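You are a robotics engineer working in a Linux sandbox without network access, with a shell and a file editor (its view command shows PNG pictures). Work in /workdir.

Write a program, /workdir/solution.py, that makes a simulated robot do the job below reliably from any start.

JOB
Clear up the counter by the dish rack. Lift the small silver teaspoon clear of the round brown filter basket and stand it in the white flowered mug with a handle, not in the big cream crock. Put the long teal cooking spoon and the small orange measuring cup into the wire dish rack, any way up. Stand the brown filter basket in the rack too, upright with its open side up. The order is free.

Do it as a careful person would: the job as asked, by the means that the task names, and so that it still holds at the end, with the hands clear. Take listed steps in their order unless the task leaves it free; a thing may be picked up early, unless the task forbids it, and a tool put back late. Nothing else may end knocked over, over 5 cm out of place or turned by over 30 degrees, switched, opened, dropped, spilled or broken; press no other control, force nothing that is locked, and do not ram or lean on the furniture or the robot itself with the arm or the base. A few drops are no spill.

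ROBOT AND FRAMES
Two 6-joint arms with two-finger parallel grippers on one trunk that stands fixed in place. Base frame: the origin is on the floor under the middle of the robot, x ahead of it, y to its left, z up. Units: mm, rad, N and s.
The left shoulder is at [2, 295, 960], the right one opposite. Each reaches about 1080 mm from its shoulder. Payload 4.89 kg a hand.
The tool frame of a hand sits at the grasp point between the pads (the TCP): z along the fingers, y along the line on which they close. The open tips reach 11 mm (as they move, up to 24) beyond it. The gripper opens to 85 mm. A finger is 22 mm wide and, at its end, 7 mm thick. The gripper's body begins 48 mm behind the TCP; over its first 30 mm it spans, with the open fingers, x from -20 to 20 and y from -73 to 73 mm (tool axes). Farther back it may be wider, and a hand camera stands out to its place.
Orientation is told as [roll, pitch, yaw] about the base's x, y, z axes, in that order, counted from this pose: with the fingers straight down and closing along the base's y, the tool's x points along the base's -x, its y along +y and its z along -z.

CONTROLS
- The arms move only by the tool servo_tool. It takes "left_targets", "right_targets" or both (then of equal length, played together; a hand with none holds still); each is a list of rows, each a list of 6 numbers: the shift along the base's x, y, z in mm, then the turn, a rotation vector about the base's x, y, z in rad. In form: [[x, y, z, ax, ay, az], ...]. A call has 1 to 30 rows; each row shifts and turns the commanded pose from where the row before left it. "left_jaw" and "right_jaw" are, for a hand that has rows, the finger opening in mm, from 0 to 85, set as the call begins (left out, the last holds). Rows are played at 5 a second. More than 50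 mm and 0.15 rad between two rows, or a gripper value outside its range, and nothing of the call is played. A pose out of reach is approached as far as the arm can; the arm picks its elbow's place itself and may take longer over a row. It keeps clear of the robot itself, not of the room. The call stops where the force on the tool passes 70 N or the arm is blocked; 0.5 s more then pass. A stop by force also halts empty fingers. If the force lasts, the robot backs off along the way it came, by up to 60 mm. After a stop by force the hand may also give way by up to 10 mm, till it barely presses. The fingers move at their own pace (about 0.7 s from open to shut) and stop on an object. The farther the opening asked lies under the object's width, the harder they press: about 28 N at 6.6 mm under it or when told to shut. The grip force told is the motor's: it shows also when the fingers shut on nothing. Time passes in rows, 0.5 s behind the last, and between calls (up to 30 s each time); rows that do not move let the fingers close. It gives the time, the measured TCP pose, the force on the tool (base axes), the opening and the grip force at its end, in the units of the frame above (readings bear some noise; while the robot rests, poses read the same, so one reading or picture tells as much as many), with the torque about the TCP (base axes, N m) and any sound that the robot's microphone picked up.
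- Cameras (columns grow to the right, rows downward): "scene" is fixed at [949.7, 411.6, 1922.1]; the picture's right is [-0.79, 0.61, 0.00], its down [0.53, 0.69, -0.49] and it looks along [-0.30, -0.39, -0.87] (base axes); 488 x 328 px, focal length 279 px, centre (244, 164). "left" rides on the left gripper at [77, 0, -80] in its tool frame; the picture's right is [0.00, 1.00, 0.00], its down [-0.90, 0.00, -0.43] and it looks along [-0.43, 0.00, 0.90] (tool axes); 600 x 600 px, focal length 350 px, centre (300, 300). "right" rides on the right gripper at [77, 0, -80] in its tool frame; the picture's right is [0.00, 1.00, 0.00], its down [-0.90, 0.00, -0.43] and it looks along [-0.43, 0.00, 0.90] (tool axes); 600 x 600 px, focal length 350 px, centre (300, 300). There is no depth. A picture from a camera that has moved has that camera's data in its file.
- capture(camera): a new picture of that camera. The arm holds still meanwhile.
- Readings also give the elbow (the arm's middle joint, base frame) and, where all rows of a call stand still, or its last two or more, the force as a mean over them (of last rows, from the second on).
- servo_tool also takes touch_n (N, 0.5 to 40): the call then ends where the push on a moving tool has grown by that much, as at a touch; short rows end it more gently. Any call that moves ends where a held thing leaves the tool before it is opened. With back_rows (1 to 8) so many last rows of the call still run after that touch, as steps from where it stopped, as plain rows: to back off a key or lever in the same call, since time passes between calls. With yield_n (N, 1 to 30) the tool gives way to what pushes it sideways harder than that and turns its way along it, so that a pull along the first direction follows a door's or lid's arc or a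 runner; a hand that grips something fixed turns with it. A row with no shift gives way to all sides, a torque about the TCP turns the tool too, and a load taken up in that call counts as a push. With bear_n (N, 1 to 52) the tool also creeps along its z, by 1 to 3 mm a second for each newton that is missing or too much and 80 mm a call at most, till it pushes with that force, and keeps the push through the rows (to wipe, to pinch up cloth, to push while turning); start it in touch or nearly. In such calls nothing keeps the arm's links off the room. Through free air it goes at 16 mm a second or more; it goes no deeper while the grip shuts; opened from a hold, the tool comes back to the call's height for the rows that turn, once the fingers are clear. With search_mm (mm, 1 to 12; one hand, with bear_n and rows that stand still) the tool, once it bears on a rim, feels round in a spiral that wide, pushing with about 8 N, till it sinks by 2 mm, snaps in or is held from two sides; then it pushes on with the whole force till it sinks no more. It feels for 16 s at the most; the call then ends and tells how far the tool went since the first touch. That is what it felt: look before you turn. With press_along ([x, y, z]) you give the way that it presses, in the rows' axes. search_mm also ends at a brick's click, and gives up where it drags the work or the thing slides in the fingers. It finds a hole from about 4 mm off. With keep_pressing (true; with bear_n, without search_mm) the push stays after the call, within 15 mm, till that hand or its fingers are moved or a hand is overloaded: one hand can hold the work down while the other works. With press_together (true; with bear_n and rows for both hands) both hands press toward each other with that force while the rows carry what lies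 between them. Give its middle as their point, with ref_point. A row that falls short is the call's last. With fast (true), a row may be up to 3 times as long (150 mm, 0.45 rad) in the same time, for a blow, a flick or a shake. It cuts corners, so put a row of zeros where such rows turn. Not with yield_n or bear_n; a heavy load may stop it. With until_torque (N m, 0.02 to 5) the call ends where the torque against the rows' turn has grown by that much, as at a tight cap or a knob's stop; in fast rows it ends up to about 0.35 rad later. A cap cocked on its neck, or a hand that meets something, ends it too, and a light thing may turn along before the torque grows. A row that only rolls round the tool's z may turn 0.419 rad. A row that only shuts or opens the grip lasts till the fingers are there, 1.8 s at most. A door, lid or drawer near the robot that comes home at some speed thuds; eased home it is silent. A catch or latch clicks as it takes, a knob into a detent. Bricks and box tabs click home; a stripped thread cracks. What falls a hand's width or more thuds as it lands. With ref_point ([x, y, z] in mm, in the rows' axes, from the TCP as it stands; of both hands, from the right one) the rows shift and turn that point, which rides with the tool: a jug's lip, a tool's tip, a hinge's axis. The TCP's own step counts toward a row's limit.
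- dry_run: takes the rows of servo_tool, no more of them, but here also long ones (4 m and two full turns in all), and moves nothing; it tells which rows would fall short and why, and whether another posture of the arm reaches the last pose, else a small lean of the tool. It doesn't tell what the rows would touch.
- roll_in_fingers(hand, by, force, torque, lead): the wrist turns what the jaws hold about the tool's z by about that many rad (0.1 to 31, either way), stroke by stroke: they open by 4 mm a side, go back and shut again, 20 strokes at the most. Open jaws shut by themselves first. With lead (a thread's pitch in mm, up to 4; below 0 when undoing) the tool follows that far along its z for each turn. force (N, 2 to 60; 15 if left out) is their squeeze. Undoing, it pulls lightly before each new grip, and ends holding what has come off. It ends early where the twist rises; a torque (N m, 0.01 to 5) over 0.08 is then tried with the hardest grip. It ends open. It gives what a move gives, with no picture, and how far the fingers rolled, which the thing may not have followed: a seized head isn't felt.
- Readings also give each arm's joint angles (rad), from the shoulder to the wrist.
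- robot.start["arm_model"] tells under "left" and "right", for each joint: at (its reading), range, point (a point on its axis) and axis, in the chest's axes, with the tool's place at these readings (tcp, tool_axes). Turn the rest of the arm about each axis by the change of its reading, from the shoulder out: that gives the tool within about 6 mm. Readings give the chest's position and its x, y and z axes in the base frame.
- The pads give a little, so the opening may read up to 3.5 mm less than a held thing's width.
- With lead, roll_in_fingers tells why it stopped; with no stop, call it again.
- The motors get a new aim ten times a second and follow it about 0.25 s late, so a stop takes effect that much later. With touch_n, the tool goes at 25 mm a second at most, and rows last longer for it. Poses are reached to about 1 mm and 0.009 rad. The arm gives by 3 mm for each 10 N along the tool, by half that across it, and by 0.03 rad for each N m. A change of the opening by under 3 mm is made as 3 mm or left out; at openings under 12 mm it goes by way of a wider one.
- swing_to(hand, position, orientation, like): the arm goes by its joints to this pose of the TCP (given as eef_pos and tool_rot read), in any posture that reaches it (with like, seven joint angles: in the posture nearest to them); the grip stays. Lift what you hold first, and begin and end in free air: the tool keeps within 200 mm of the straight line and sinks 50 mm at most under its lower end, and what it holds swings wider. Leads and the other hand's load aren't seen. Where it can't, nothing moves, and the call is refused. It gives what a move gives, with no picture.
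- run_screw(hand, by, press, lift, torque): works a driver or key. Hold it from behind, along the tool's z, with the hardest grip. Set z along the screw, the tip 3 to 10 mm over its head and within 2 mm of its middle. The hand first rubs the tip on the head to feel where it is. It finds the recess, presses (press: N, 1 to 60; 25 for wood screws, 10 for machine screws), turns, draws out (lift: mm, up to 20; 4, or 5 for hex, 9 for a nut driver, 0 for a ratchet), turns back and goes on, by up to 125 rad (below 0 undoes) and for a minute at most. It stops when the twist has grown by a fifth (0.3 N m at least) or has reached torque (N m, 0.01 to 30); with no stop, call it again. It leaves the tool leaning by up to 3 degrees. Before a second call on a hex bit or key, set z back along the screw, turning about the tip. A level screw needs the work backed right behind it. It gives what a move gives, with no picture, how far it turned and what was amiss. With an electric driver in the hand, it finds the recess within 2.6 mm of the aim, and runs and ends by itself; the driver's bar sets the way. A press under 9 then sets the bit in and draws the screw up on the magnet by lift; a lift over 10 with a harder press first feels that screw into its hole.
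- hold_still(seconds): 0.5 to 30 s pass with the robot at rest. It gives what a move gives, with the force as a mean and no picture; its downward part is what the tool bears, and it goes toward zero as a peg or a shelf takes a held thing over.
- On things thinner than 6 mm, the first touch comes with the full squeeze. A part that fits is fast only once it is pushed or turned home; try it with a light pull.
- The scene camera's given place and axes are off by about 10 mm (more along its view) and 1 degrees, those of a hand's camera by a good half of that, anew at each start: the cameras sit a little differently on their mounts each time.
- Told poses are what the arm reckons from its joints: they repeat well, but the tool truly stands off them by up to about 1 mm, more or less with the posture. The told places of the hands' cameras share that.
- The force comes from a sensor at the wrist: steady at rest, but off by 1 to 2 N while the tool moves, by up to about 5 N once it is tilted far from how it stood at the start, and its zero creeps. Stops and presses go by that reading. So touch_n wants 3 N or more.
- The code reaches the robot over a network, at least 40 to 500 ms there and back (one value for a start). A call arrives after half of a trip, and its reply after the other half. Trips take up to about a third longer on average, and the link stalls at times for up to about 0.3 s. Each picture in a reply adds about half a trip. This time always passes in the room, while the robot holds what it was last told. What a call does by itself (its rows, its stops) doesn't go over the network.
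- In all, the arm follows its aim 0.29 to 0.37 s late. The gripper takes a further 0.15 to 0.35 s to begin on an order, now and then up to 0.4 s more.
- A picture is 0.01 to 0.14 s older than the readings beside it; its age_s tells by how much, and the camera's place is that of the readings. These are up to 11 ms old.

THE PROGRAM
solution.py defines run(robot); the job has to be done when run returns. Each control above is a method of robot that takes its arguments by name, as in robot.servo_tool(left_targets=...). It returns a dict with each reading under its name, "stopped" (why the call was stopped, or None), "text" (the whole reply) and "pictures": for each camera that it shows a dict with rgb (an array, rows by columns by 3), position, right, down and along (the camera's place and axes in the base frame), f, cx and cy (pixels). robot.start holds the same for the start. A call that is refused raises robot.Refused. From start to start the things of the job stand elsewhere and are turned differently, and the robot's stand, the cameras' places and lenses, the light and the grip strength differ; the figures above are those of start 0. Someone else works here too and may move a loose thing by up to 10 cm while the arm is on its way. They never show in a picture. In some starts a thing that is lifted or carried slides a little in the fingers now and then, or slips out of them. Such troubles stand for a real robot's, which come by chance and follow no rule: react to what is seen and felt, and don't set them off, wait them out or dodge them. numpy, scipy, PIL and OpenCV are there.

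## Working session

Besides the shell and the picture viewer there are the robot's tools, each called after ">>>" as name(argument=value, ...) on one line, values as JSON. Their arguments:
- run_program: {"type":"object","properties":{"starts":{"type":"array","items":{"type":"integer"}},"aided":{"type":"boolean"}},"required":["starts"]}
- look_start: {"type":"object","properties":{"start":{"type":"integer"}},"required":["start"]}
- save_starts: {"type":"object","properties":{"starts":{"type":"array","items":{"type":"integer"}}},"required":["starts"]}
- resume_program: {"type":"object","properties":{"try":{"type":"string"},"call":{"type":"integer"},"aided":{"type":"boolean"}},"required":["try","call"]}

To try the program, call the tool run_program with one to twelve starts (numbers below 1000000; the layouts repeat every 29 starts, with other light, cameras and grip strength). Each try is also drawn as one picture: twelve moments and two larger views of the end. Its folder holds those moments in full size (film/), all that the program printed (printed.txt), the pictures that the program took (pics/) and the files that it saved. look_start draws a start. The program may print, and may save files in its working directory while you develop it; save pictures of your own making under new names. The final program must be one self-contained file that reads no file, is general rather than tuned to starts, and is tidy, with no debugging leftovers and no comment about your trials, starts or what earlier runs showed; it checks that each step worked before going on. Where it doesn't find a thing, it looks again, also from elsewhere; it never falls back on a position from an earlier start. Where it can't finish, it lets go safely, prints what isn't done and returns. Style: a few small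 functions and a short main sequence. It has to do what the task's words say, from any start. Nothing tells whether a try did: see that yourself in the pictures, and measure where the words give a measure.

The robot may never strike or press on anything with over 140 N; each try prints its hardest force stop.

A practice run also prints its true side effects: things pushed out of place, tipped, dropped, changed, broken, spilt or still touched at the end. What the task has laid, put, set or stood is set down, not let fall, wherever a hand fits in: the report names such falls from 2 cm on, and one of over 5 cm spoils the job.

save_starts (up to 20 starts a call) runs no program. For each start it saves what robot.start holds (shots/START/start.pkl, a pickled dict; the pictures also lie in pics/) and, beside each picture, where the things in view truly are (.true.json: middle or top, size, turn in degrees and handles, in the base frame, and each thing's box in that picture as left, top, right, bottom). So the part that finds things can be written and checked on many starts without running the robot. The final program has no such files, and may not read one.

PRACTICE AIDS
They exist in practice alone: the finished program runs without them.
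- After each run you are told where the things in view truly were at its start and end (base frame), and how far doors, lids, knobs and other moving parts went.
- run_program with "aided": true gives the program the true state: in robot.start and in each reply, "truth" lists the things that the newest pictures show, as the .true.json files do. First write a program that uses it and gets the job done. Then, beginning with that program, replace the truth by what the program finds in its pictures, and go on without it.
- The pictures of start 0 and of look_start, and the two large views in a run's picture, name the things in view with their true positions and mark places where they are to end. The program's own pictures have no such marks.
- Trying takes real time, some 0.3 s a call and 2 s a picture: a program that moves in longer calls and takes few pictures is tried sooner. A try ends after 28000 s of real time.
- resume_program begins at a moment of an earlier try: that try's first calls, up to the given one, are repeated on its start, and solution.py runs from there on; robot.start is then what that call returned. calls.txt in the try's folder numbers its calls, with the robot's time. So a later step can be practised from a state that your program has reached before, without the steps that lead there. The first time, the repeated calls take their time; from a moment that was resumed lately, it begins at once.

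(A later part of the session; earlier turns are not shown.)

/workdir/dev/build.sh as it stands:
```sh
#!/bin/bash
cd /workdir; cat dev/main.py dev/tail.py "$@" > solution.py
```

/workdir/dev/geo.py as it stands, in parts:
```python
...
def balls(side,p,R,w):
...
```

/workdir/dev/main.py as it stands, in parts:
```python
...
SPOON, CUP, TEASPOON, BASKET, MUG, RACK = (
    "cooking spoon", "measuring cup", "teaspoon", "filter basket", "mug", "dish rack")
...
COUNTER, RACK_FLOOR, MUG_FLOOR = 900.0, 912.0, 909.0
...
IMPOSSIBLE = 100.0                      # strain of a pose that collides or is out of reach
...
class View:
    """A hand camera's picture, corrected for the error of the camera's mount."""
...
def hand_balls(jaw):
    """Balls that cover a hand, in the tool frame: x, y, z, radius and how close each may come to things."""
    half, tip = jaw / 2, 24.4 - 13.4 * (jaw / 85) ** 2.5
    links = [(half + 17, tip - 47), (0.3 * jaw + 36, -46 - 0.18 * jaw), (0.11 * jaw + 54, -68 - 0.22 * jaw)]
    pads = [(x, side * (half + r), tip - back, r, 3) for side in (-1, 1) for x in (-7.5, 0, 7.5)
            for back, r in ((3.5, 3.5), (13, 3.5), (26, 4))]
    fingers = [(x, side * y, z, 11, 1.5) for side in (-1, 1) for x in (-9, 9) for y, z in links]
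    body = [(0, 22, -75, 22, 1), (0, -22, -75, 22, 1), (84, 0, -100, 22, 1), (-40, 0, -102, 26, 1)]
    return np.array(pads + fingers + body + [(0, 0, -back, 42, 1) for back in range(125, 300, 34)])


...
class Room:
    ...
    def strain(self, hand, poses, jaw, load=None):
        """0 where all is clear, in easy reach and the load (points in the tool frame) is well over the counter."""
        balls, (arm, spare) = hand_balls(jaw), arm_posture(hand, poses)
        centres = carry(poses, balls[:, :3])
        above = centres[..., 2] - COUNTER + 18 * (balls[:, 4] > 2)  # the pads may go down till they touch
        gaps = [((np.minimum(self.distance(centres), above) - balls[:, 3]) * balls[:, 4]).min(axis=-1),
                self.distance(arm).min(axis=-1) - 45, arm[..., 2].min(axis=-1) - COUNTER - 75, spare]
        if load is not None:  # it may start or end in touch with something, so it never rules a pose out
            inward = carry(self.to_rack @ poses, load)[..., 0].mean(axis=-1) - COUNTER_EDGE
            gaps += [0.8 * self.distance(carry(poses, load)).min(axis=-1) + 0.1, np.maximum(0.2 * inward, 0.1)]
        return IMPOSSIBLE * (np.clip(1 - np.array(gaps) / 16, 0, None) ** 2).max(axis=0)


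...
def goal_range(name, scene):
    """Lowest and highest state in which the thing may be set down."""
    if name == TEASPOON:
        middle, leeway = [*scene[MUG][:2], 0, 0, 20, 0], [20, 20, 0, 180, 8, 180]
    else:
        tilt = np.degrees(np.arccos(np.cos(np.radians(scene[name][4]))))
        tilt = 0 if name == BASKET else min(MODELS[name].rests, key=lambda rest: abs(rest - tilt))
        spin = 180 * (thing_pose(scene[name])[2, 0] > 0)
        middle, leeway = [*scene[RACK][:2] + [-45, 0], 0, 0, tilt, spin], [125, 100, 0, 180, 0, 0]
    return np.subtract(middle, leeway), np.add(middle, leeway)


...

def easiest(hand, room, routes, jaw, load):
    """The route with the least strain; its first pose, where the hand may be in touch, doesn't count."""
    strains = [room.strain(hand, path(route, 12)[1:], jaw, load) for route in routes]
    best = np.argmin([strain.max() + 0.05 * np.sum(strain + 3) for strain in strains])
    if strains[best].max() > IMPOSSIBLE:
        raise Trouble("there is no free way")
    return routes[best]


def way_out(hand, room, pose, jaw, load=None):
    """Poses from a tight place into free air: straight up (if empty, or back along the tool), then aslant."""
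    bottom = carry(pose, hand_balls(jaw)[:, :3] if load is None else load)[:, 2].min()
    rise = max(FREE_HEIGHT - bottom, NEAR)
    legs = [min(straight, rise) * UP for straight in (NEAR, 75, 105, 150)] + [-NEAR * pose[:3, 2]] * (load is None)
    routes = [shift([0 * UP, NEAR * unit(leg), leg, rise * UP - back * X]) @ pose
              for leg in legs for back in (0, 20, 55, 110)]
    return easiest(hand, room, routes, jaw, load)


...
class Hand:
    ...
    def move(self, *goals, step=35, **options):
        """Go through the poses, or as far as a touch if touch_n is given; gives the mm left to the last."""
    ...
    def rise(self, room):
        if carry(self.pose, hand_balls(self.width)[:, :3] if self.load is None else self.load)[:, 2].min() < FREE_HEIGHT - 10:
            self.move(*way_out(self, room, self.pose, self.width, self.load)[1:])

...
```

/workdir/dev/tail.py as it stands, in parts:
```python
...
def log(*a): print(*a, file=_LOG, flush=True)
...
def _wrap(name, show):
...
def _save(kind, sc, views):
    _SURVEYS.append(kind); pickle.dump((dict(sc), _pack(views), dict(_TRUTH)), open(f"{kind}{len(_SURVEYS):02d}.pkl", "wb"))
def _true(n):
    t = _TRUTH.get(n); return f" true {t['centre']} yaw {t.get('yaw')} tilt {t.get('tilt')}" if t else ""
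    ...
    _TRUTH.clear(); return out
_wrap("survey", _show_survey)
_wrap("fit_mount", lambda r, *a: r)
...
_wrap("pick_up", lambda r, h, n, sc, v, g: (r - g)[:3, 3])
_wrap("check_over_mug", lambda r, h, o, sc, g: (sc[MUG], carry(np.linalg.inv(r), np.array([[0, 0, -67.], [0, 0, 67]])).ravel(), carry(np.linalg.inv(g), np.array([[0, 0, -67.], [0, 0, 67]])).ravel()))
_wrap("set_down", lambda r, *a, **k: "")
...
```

>>> run_program(starts=[0,2,9,10,11,19], aided=true)

```text
start 0: the program ran to its end; ended at 200 s after 85 calls; force stops 0; side effects: none; picture: runs/012_start0/film.png
truly, at the start (base frame, mm): teaspoon middle [860.0, -141.0, 969.0], turned 180.0 degrees; mug middle [795.0, -367.0, 948.0], turned 134.0 degrees; cooking spoon middle [695.0, 97.0, 911.0], turned -177.0 degrees; dish rack top [905.0, 135.0, 911.0], turned 180.0 degrees; coffee filter basket middle [860.0, -140.0, 933.0], turned 180.0 degrees; quarter cup measure middle [659.0, -188.0, 918.0], turned 90.0 degrees
truly, at the end (base frame, mm): teaspoon middle [839.0, -379.0, 973.0], turned 92.0 degrees; mug middle [795.0, -367.0, 948.0], turned 135.0 degrees; cooking spoon middle [698.0, 133.0, 911.0], turned -176.0 degrees; dish rack top [905.0, 135.0, 911.0], turned -180.0 degrees; coffee filter basket middle [860.0, -140.0, 933.0], turned 180.0 degrees; quarter cup measure middle [659.0, -188.0, 918.0], turned 90.0 degrees
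truly, parts that move: towel drawer slides from 0 (shut) to 402 (open) mm: -0 at the start, -0 to -0 on the way, -0 at the end; glass cupboard left door turns from 0 (shut) to 95 (open) degrees: 0 at the start, 0 to 0 on the way, 0 at the end

start 2: the program ran to its end; ended at 269 s after 97 calls; force stops 0; side effects: none; picture: runs/012_start2/film.png
truly, at the start (base frame, mm): teaspoon middle [860.0, -91.0, 969.0], turned 180.0 degrees; mug middle [745.0, -289.0, 948.0], turned 157.0 degrees; cooking spoon middle [695.0, 147.0, 911.0], turned -177.0 degrees; dish rack top [905.0, 185.0, 911.0], turned 180.0 degrees; coffee filter basket middle [860.0, -90.0, 933.0], turned 180.0 degrees; quarter cup measure middle [721.0, -119.0, 918.0], turned 39.0 degrees
truly, at the end (base frame, mm): teaspoon middle [779.0, -292.0, 966.0], turned 115.0 degrees; mug middle [745.0, -289.0, 948.0], turned 157.0 degrees; cooking spoon middle [689.0, 125.0, 911.0], turned -177.0 degrees; dish rack top [905.0, 185.0, 911.0], turned -180.0 degrees; coffee filter basket middle [860.0, -90.0, 933.0], turned 180.0 degrees; quarter cup measure middle [721.0, -119.0, 918.0], turned 39.0 degrees; peppercorns jar middle [665.0, -570.0, 943.0], turned -150.0 degrees
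truly, parts that move: towel drawer slides from 0 (shut) to 402 (open) mm: -0 at the start, -0 to -0 on the way, -0 at the end; glass cupboard left door turns from 0 (shut) to 95 (open) degrees: 0 at the start, 0 to 0 on the way, 0 at the end

start 9: the program ran to its end; ended at 212 s after 79 calls; force stops 0; side effects: none; picture: runs/012_start9/film.png
truly, at the start (base frame, mm): teaspoon middle [910.0, -191.0, 969.0], turned 180.0 degrees; mug middle [890.0, -414.0, 948.0], turned 107.0 degrees; cooking spoon middle [745.0, 47.0, 911.0], turned -177.0 degrees; dish rack top [955.0, 85.0, 911.0], turned 180.0 degrees; coffee filter basket middle [910.0, -190.0, 933.0], turned 180.0 degrees; quarter cup measure middle [719.0, -271.0, 918.0], turned 127.0 degrees
truly, at the end (base frame, mm): teaspoon middle [911.0, -435.0, 966.0], turned 69.0 degrees; mug middle [890.0, -414.0, 948.0], turned 107.0 degrees; cooking spoon middle [750.0, 48.0, 911.0], turned -177.0 degrees; dish rack top [955.0, 85.0, 911.0], turned -180.0 degrees; coffee filter basket middle [910.0, -190.0, 933.0], turned 180.0 degrees; quarter cup measure middle [719.0, -271.0, 918.0], turned 127.0 degrees
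truly, parts that move: towel drawer slides from 0 (shut) to 402 (open) mm: -0 at the start, -0 to -0 on the way, -0 at the end; glass cupboard left door turns from 0 (shut) to 95 (open) degrees: 0 at the start, 0 to 0 on the way, 0 at the end

start 10: the program ran to its end; ended at 204 s after 87 calls; force stops 0; side effects: none; picture: runs/012_start10/film.png
truly, at the start (base frame, mm): teaspoon middle [860.0, -142.0, 969.0], turned 180.0 degrees; mug middle [766.0, -444.0, 948.0], turned 22.0 degrees; cooking spoon middle [695.0, 97.0, 911.0], turned -177.0 degrees; dish rack top [905.0, 135.0, 911.0], turned 180.0 degrees; coffee filter basket middle [860.0, -140.0, 933.0], turned 180.0 degrees; quarter cup measure middle [664.0, -284.0, 918.0], turned 153.0 degrees
truly, at the end (base frame, mm): teaspoon middle [778.0, -451.0, 973.0], turned 89.0 degrees; mug middle [766.0, -444.0, 948.0], turned 22.0 degrees; cooking spoon middle [693.0, 72.0, 911.0], turned -176.0 degrees; dish rack top [905.0, 135.0, 911.0], turned 180.0 degrees; coffee filter basket middle [860.0, -140.0, 933.0], turned 180.0 degrees; quarter cup measure middle [664.0, -284.0, 918.0], turned 153.0 degrees
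truly, parts that move: towel drawer slides from 0 (shut) to 402 (open) mm: -0 at the start, -0 to -0 on the way, -0 at the end; glass cupboard left door turns from 0 (shut) to 95 (open) degrees: 0 at the start, 0 to 0 on the way, 0 at the end; glass cupboard right door turns from 0 (shut) to 95 (open) degrees: 0 at the start, 0 to 0 on the way, 0 at the end; gadget drawer slides from 0 (shut) to 402 (open) mm: 0 at the start, 0 to 0 on the way, 0 at the end

start 11: the program ran to its end; ended at 213 s after 91 calls; force stops 0; side effects: none; picture: runs/012_start11/film.png
truly, at the start (base frame, mm): teaspoon middle [910.0, -141.0, 969.0], turned 180.0 degrees; mug middle [768.0, -423.0, 948.0], turned -156.0 degrees; cooking spoon middle [745.0, 97.0, 911.0], turned -177.0 degrees; dish rack top [955.0, 135.0, 911.0], turned 180.0 degrees; coffee filter basket middle [910.0, -140.0, 933.0], turned 180.0 degrees; quarter cup measure middle [847.0, -260.0, 918.0], turned 110.0 degrees
truly, at the end (base frame, mm): teaspoon middle [799.0, -412.0, 966.0], turned 71.0 degrees; mug middle [768.0, -423.0, 948.0], turned -156.0 degrees; cooking spoon middle [738.0, 80.0, 911.0], turned -177.0 degrees; dish rack top [955.0, 135.0, 911.0], turned 180.0 degrees; coffee filter basket middle [910.0, -140.0, 933.0], turned 180.0 degrees; quarter cup measure middle [847.0, -260.0, 918.0], turned 110.0 degrees
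truly, parts that move: towel drawer slides from 0 (shut) to 402 (open) mm: -0 at the start, -0 to -0 on the way, -0 at the end; glass cupboard left door turns from 0 (shut) to 95 (open) degrees: 0 at the start, 0 to 0 on the way, 0 at the end

start 19: the program ran to its end; ended at 215 s after 89 calls; force stops 0; side effects: none; picture: runs/012_start19/film.png
truly, at the start (base frame, mm): teaspoon middle [910.0, -142.0, 969.0], turned 180.0 degrees; mug middle [821.0, -362.0, 948.0], turned 139.0 degrees; cooking spoon middle [745.0, 97.0, 911.0], turned -177.0 degrees; dish rack top [955.0, 135.0, 911.0], turned 180.0 degrees; coffee filter basket middle [910.0, -140.0, 933.0], turned 180.0 degrees; quarter cup measure middle [698.0, -309.0, 918.0], turned -28.0 degrees
truly, at the end (base frame, mm): teaspoon middle [850.0, -374.0, 964.0], turned 90.0 degrees; mug middle [821.0, -362.0, 948.0], turned 139.0 degrees; cooking spoon middle [744.0, 97.0, 911.0], turned -177.0 degrees; dish rack top [955.0, 135.0, 911.0], turned 180.0 degrees; coffee filter basket middle [910.0, -140.0, 933.0], turned 180.0 degrees; quarter cup measure middle [698.0, -309.0, 918.0], turned -28.0 degrees
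truly, parts that move: towel drawer slides from 0 (shut) to 402 (open) mm: -0 at the start, -0 to -0 on the way, -0 at the end; glass cupboard left door turns from 0 (shut) to 95 (open) degrees: 0 at the start, 0 to 0 on the way, 0 at the end
```

```bash
cd /workdir && for s in 0 2 9 10 11 19; do echo "== $s"; python3 - <<EOF
import re
L=open('runs/012_start$s/log.txt').read().split('\n')
out=''
for i,l in enumerate(L):
    if l.startswith('PHI'):
        p=L[i-1]; out+='\n'+l[:18]+' '+re.search(r'\[.*?\]',p).group(0).replace('  ',' ')+p[p.index(' F '):][:42]+' |'
    elif 'spot' in l:
        m=re.search(r'\[(.*), (.*)\], (\d+)',l); out+=' %.1f,%.1f'%(float(m[1]),float(m[2])) if m else ' None'
    elif 'TROUBLE' in l: out+=' '+l
    elif l.startswith(('held','plan_')) or ("r 1 {'right_jaw': 0}" in l) or (' r ' in l and 'stopped' in l): out+='\n   '+re.sub(r' +',' ',l)[:175]
print(out[1:])
EOF
done
```

```text
== 0
PHI 19 short 6.724 [689.5 86.4 931.  0.1 -19.5 -87.2] F [-0.8, 0.1, 3.0] w 11.9 27.8  | 316.2,155.4 315.0,155.4 315.5,157.6 TROUBLE it slipped out of the fingers
PHI 15 short 6.084 [690.3 124.3 930.6  0.1 -15.2 -87.1] F [-0.7, 0.7, 3.6] w 11.9 27.2  | 314.1,156.0 314.0,156.3 314.0,156.2 314.0,155.4 314.0,155.7
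PHI 12 short 5.142 [692.1 123. 930.2 -0.1 -12.1 -87. ] F [-0.7, -0.5, 3.7] w 11.9 28.1  | 314.3,158.7 314.1,158.8 313.9,158.5 313.9,158.8 314.4,158.1
PHI 9 short 25.283 [690.6 123.1 949.4 -0.1 -9. -86.9] F [-0.4, 0.1, 0.5] w 0.0 22.6  | TROUBLE it slipped out of the fingers
   plan_grasp ('right', 'teaspoon', 21, array([858.9, -77.4, 979.3, -7.5, -5.3, 89.7])) t 5.1
    72 r 1 {'right_jaw': 0} 157.6 [859.4 -76.7 979.9 -7.2 -5.1 89.9] F [0.2, -0.3, 0.6] w 14.3 28.6 
   plan_place [ 827.3 -382.2 1036.3 -11.8 -64.1 -8.5] t 2.9
   held {'name': 'teaspoon', 'centre': [841.0, -385.0, 1113.0], 'size': [28.0, 135.0, 8.0], 'yaw': 81.0, 'tilt': 93, 'foot_top_z': [1046.0, 1181.0]} [[ 0.3 -0. 1. ]
   plan_place [ 827.1 -378.3 1036.4 1.8 -65.2 3.5] t 2.8
    81 r 29 {'touch_n': 4} 189.1 [ 827.3 -378.5 1038. 1.2 -65.4 3.3] F [-0.3, -0.1, 5.2] w 14.3 27.6 stopped in row 25 (right hand): the force on the tool changed by as mu
== 2
PHI 19 short 7.360 [687.6 137.2 931.2  0.1 -19. -86.8] F [-0.5, 0.1, 2.1] w 12.0 31.0  | 283.4,159.8 283.4,159.7 283.4,159.7 283.4,159.5 TROUBLE it slipped out of the fingers
PHI 15 short 6.449 [686.1 114. 931.  0.2 -15. -87.1] F [-1.3, -0.5, 2.9] w 12.0 30.9  | 282.9,158.9 282.9,158.6 283.0,158.5 283.0,158.6 283.0,158.4
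PHI 12 short 5.428 [687.1 114. 930.6  0.3 -11.9 -87.1] F [-0.8, 0.4, 2.8] w 12.0 30.7  | 282.6,159.6 282.7,159.7 282.8,160.1 282.9,160.2 282.8,159.9
PHI 9 short 4.5605 [687.2 113.6 929.9 -0.1 -8.9 -86.9] F [-1.8, -0.5, 3.9] w 12.0 30.4  | 282.7,159.4 282.2,158.3 282.3,158.2 281.4,157.2 281.4,157.1
   plan_grasp ('right', 'teaspoon', 29, array([858.2, -28.1, 979.3, -4.4, -8.7, 89.7])) t 5.2
    84 r 1 {'right_jaw': 0} 222.8 [858.2 -29.7 978. -4.4 -8.5 89.4] F [1.2, -0.1, 0.2] w 14.4 31.2 
   plan_place [ 782.6 -296.8 1033. -17.2 -66.1 -12.1] t 2.8
   held {'name': 'teaspoon', 'centre': [772.0, -298.0, 1113.0], 'size': [28.0, 135.0, 8.0], 'yaw': 84.0, 'tilt': 72, 'foot_top_z': [1047.0, 1178.0]} [[ 0.3 -0. 1. ]
   plan_place [ 781.7 -290.9 1033. 3.4 -68.2 5.3] t 2.7
    93 r 29 {'touch_n': 4} 257.6 [ 781.6 -291.1 1030.2 3.1 -68.5 5.2] F [1.1, 2.7, 0.4] w 14.4 30.6 stopped in row 27 (right hand): the force on the tool changed by as mu
== 9
PHI 19 short 6.021 [739.6 37.5 930.1  0.3 -19.2 -87.2] F [0.1, -0.2, 2.4] w 12.0 42.5  | 323.4,159.4 323.4,159.5 323.4,159.3 323.4,159.3 323.4,159.5
PHI 15 short 5.067 [743.5 37.3 929.7  0.1 -15. -87. ] F [-0.8, 0.0, 2.7] w 12.0 42.4  | 324.1,160.7 324.0,160.8 324.0,160.7 324.0,160.7 324.0,161.0
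PHI 12 short 14.05 [743.  38.4 938.2 -0.1 -12.1 -87. ] F [-0.3, -0.2, 2.2] w 0.0 32.7  | TROUBLE it slipped out of the fingers
PHI 9 short 29.934 [742.8 37.7 953.4 -0.  -9.1 -87. ] F [0.0, 0.4, 0.2] w 0.0 34.6  | TROUBLE it slipped out of the fingers
   plan_grasp ('right', 'teaspoon', 30, array([ 908.1, -128.1, 979.3, -4.4, -9. , 89.6])) t 5.1
    66 r 1 {'right_jaw': 0} 160.3 [ 907.8 -128.9 979.2 -4.5 -9. 89.7] F [0.7, 0.5, 0.8] w 14.4 42.9 
   plan_place [ 913.7 -427.5 1034.1 0.1 -68.2 3.1] t 2.8
   held {'name': 'teaspoon', 'centre': [885.0, -431.0, 1115.0], 'size': [28.0, 135.0, 8.0], 'yaw': 100.0, 'tilt': 73, 'foot_top_z': [1049.0, 1180.0]} [[ 0.3 0. 1. ]
   plan_place [ 914.5 -433. 1034. -19.7 -65.1 -13.8] t 2.8
    75 r 29 {'touch_n': 4} 198.9 [ 914.3 -432.7 1030.7 -19.9 -65. -13.8] F [-0.4, 2.3, 0.9] w 14.4 43.3 stopped in row 28 (right hand): the force on the tool changed by as mu
== 10
PHI 19 short 7.626 [687.2 86.8 931.3  0.1 -19. -87.2] F [-0.7, 0.9, 3.5] w 12.0 42.1  | 304.7,164.7 304.6,164.7 TROUBLE it slipped out of the fingers
PHI 15 short 6.327 [689.6 71.7 930.6  0.2 -14.8 -87.1] F [-0.6, 1.2, 3.1] w 12.0 40.3  | 304.9,165.4 304.7,165.0 304.7,165.1 304.7,164.7 304.6,164.8
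PHI 12 short 5.659 [690.6 70.4 930.4 -0. -12. -87.3] F [-1.3, 0.8, 3.8] w 12.0 42.1  | 304.0,165.2 304.7,165.1 304.7,164.7 304.8,164.7 304.8,165.0
PHI 9 short 5.4631 [688.2 70.6 930.2 -0.1 -9.2 -87. ] F [-1.5, 1.0, 4.1] w 12.0 41.6  | 303.6,166.3 303.8,166.1 TROUBLE it slipped out of the fingers
   plan_grasp ('right', 'teaspoon', 23, array([858.9, -78.5, 979.4, -7.2, -5.1, 89.7])) t 5.1
    74 r 1 {'right_jaw': 0} 161.9 [859.4 -79.4 978.9 -7.1 -5. 89.6] F [0.4, -0.4, 0.6] w 14.4 41.7 
   plan_place [ 767. -451.4 1034.5 -8.2 -64.8 -5.6] t 2.8
   held {'name': 'teaspoon', 'centre': [778.0, -453.0, 1110.0], 'size': [28.0, 135.0, 8.0], 'yaw': 85.0, 'tilt': 93, 'foot_top_z': [1042.0, 1178.0]} [[ 0.3 -0. 1. ]
   plan_place [ 767.1 -450.4 1034.4 -4.4 -65.1 -2.3] t 2.7
    83 r 29 {'touch_n': 4} 193.2 [ 765.8 -450.7 1040.2 -4.7 -65.5 -2.5] F [0.1, -0.3, 1.0] w 14.4 41.4 stopped in row 23 (right hand): the force on the tool changed by as mu
== 11
PHI 19 short 8.871 [736.3 86.9 932.6  0.4 -19.5 -87.2] F [-0.1, -1.2, 3.2] w 11.9 20.7  | 304.2,161.6 304.2,161.7 304.2,161.6 304.1,162.4 303.9,160.7
PHI 15 short 7.244 [737.1 87. 932.  -0.2 -15. -87.4] F [-0.8, -1.3, 3.8] w 11.9 21.1  | 304.0,163.0 304.0,163.4 304.1,162.9 304.1,163.0 304.1,162.9
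PHI 12 short 6.409 [738.2 86.8 931.3 -0.3 -11.8 -87. ] F [-1.1, -1.1, 3.1] w 11.9 20.2  | 304.2,163.8 TROUBLE it slipped out of the fingers
PHI 9 short 5.7394 [735.4 69.8 931.1 -0.2 -9.1 -86.9] F [-0.7, -0.9, 4.0] w 11.9 20.7  | 302.8,165.5 303.3,165.4 303.4,165.8 303.6,165.3 303.6,165.2
   plan_grasp ('right', 'teaspoon', 41, array([907.4, -78.5, 979.2, -2.4, -12.3, 89.7])) t 5.5
    78 r 1 {'right_jaw': 0} 171.2 [906.9 -79.2 980.6 -2.7 -12.3 90.1] F [-0.1, -1.1, 0.9] w 14.5 20.6 
   plan_place [ 801. -406.5 1034.2 8.1 -69.7 10.9] t 2.7
   held {'name': 'teaspoon', 'centre': [795.0, -412.0, 1113.0], 'size': [28.0, 135.0, 8.0], 'yaw': 110.0, 'tilt': 73, 'foot_top_z': [1047.0, 1178.0]} [[ 0.3 0.1 1. ]
   plan_place [ 802.5 -410.1 1034.2 -7.6 -69.8 -1.9] t 2.8
    87 r 28 {'touch_n': 4} 202.1 [ 802.4 -410.6 1031.4 -7.8 -69.6 -1.8] F [1.1, -4.3, 1.7] w 14.5 21.1 stopped in row 26 (right hand): the force on the tool changed by as mu
== 19
PHI 19 short 7.268 [737.4 86.5 931.  0.3 -19.1 -86.9] F [0.4, -0.5, 2.3] w 12.0 40.3  | 307.8,159.7 307.8,159.6 307.8,159.7 307.8,159.3 307.8,159.6
PHI 15 short 5.930 [739.7 86.5 930.3 -0. -15.1 -86.9] F [-0.3, -0.9, 2.7] w 12.0 41.1  | 307.6,159.4 307.8,159.6 307.9,159.6 307.9,159.6 307.9,159.6
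PHI 12 short 5.018 [740.5 87.1 929.9  0.1 -12.3 -86.9] F [-0.6, -0.6, 2.9] w 12.0 41.5  | 307.4,160.0 307.5,160.0 307.6,160.0 307.6,160.1 307.6,160.0
PHI 9 short 17.852 [739.2 87. 941.4  0.2 -8.8 -87. ] F [-0.4, 0.1, 0.0] w 0.0 32.7  | TROUBLE it slipped out of the fingers
   plan_grasp ('right', 'teaspoon', 44, array([907.5, -79.5, 979.2, -2.3, -11.8, 89.8])) t 5.2
    76 r 1 {'right_jaw': 0} 170.8 [906.6 -79.5 979.3 -2.6 -11.9 89.8] F [0.9, -1.0, 0.1] w 14.4 40.9 
   plan_place [ 854.3 -371.5 1034.5 -15.3 -68.6 -8.8] t 2.9
   held {'name': 'teaspoon', 'centre': [846.0, -374.0, 1113.0], 'size': [28.0, 135.0, 8.0], 'yaw': 90.0, 'tilt': 72, 'foot_top_z': [1048.0, 1179.0]} [[ 0.3 0. 1. ]
   plan_place [ 854. -369.6 1034.5 -8. -69.8 -2.7] t 2.8
    85 r 29 {'touch_n': 4} 203.8 [ 853.9 -369.4 1031.4 -7.8 -69.9 -2.7] F [4.0, -2.0, 1.1] w 14.4 40.7 stopped in row 27 (right hand): the force on the tool changed by as mu
```

```bash
cd /workdir && grep -B4 -A1 'look_closely TROUBLE' runs/011_start9/log.txt | cut -c1-170; grep -A3 "plan_grasp ('right', 'measuring" runs/011_start9/log.txt | head -1;  grep 'look_closely\|m measuring cup 1 \|m cooking spoon 1 \|m teaspoon 1 ' runs/011_start*/log.txt | cut -c6-130
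python3 - <<'EOF'
s=open('dev/main.py').read()
def rep(a,b,n=1):
    global s
    assert s.count(a)==n,(s.count(a),a); s=s.replace(a,b)
rep("(x, side * y, z, 11, 1.5)","(x, side * y, z, 11, 2.5)")
rep("above = centres[..., 2] - COUNTER + 18 * (balls[:, 4] > 2)","above = centres[..., 2] - COUNTER + 18 * (balls[:, 3] < 5)")
rep("def easiest(hand, room, routes, jaw, load):","def easiest(hand, room, routes, jaw, load, limit=IMPOSSIBLE):")
rep("if strains[best].max() > IMPOSSIBLE:","if strains[best].max() > limit:")
rep("def way_out(hand, room, pose, jaw, load=None):","def way_out(hand, room, pose, jaw, load=None, limit=IMPOSSIBLE):")
rep('''(0, 20, 55, 110)]
    return easiest(hand, room, routes, jaw, load)''','''(0, 20, 55, 110)]
    return easiest(hand, room, routes, jaw, load, limit)''')
rep("self.move(*way_out(self, room, self.pose, self.width, self.load)[1:])","self.move(*way_out(self, room, self.pose, self.width, self.load, limit=np.inf)[1:], step=20)")
rep("[*scene[MUG][:2], 0, 0, 20, 0], [20, 20, 0, 180, 8, 180]","[*scene[MUG][:2], 0, 0, 14, 0], [15, 15, 0, 180, 12, 180]")
open('dev/main.py','w').write(s)
t=open('dev/tail.py').read()
t=t.replace('_wrap("survey"','''_VIEWS = []
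_init = View.__init__
def _new(s, p, m):
    _init(s, p, m); _VIEWS.append(s); del _VIEWS[:-4]
View.__init__ = _new
def _keep(name, kind, count, scene):
    f = globals()[name]
    def g(*a):
        try: return f(*a)
        finally: _save(kind, scene(*a), _VIEWS[-count:]); log("saved", kind, len(_SURVEYS))
    globals()[name] = g
_keep("look_closely", "close", 1, lambda h, n, st, v: {n: st})
_keep("check_over_mug", "overmug", 2, lambda h, o, sc, g: {**sc, "hand": h.pose, "grasp": g})
_wrap("survey"''',1)
t=t.replace("np.array([[0, 0, -67.], [0, 0, 67]])).ravel()))","np.array([[0, 0, -67.], [0, 0, 67]])).ravel(), _true(TEASPOON)))")
open('dev/tail.py','w').write(t)
EOF
dev/build.sh; N=co python3 -W ignore dev/sim.py 0 9 | cut -c1-150
```

```text
  70 r 1 {'right_jaw': 76} 187.9 [ 479.6 -309.6 1229.5    0.    -9.9    0.1] F [1.1, 1.7, 0.9] w 76.4 0.1 
  71 r 11  191.2 [ 711.9 -269.7 1064.   -10.1  -40.9  -15.5] F [-1.1, 2.2, 1.2] w 76.4 0.1 
  72 r 12 {'touch_n': 7} 195.8 [ 711.8 -268.7  974.4   -9.8  -41.   -15. ] F [-0.8, 2.5, 0.7] w 76.0 0.0 
       m measuring cup 1 [ 710.6 -281.3  909.3] [-0.4, -0.05, 0.92] 0.02
look_closely TROUBLE it is no longer where it was
pick_up TROUBLE it is no longer where it was
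plan_grasp ('right', 'measuring cup', 40, array([ 712.2, -269.2,  928.9,  -10. ,  -41. ,  -15.2])) t 3.5
011_start0/log.txt:       m cooking spoon 1 [694.7  87.8 902.9] [-0.05, 1.0, 0.01] 0.74
011_start0/log.txt:look_closely (array([-0.2, -0.1, -4.7]), ' true [695.0, 97.0, 911.0] yaw -177.0 tilt 0') t 0.3
011_start0/log.txt:       m measuring cup 1 [ 660.5 -189.7  916.6] [0.0, 0.01, 1.0] 0.69
011_start0/log.txt:look_closely (array([-0.3,  0.3,  0. ]), ' true [659.0, -188.0, 918.0] yaw 90.0 tilt 1') t 0.3
011_start0/log.txt:       m teaspoon 1 [ 849.3 -143.6  969.6] [-0.11, 0.99, 0.03] 0.69
011_start0/log.txt:look_closely (array([-0.1,  0.1, -0.1]), ' true [860.0, -141.0, 969.0] yaw 180.0 tilt 0') t 0.2
011_start16/log.txt:       m cooking spoon 1 [645.2  35.8 906.4] [-0.03, 1.0, -0.05] 0.8
011_start16/log.txt:look_closely (array([-0.1, -0.7, -2.6]), ' true [645.0, 47.0, 911.0] yaw -177.0 tilt 0') t 0.3
011_start2/log.txt:       m cooking spoon 1 [695.8 139.6 909.1] [-0.01, 0.99, -0.12] 0.72
011_start2/log.txt:look_closely (array([-0.3,  0. , -0.3]), ' true [695.0, 147.0, 911.0] yaw -177.0 tilt 0') t 0.3
011_start2/log.txt:       m measuring cup 1 [ 721.3 -118.4  919.3] [-0.03, -0.01, 1.0] 0.61
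011_start2/log.txt:look_closely (array([ 0.3, -0.1,  1.1]), ' true [721.0, -119.0, 918.0] yaw 39.0 tilt 0') t 0.3
011_start2/log.txt:       m teaspoon 1 [857.1 -90.3 969.2] [-0.13, 0.99, 0.03] 0.71
011_start2/log.txt:look_closely (array([-0.5,  0.3,  0.5]), ' true [860.0, -91.0, 969.0] yaw 180.0 tilt 0') t 0.2
011_start9/log.txt:       m cooking spoon 1 [747.5  38.2 902. ] [-0.05, 1.0, -0.01] 0.75
011_start9/log.txt:look_closely (array([-0.2, -0.2, -1.8]), ' true [745.0, 47.0, 911.0] yaw -177.0 tilt 0') t 0.3
011_start9/log.txt:       m measuring cup 1 [ 710.6 -281.3  909.3] [-0.4, -0.05, 0.92] 0.02
011_start9/log.txt:look_closely TROUBLE it is no longer where it was
011_start9/log.txt:       m measuring cup 1 [ 720.8 -172.7  917. ] [-0.02, -0.01, 1.0] 0.67
011_start9/log.txt:look_closely (array([ 0. ,  0.9, -0.5]), ' true [717.0, -173.0, 918.0] yaw 123.0 tilt 1') t 0.3
011_start9/log.txt:       m teaspoon 1 [ 900.6 -192.5  969. ] [-0.15, 0.99, 0.03] 0.67
011_start9/log.txt:look_closely (array([ 2.1,  0. , -3. ]), ' true [910.0, -191.0, 969.0] yaw 180.0 tilt 0') t 0.2
011_start9/log.txt:       m teaspoon 1 [ 918.6 -199.   963.8] [0.18, 0.98, -0.07] 0.7
011_start9/log.txt:look_closely (array([ 0.2, -0.3, -0.6]), ' true [910.0, -191.0, 969.0] yaw 180.0 tilt 0') t 0.2
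011_start9/log.txt:       m teaspoon 1 [ 903.6 -192.4  975.6] [0.09, 0.99, -0.1] 0.77
011_start9/log.txt:look_closely (array([ 1.3,  4.7, -1.6]), ' true [910.0, -191.0, 969.0] yaw 180.0 tilt 0') t 0.2
0 [0. 0.] survey [0. 0. 0. 0. 0. 0.]
   cooking  94 [691.  87. 926.  -1. -17. -87.] [905. 211. 927.  17.  -2.  -4.] [0. 0.] [ 0.  9. 99.  0.] [-13.   0.  43.] [  0.   0. -55.] 2.6
9 [ 50. -50.] survey [0. 0. 0. 0. 0. 0.]
   cooking  107 [691.  90. 926. -10. -17. -89.] [899. 216. 927.  15. -13.  -9.] [0. 1.] TROUBLE cooking spoon there is no free way
```

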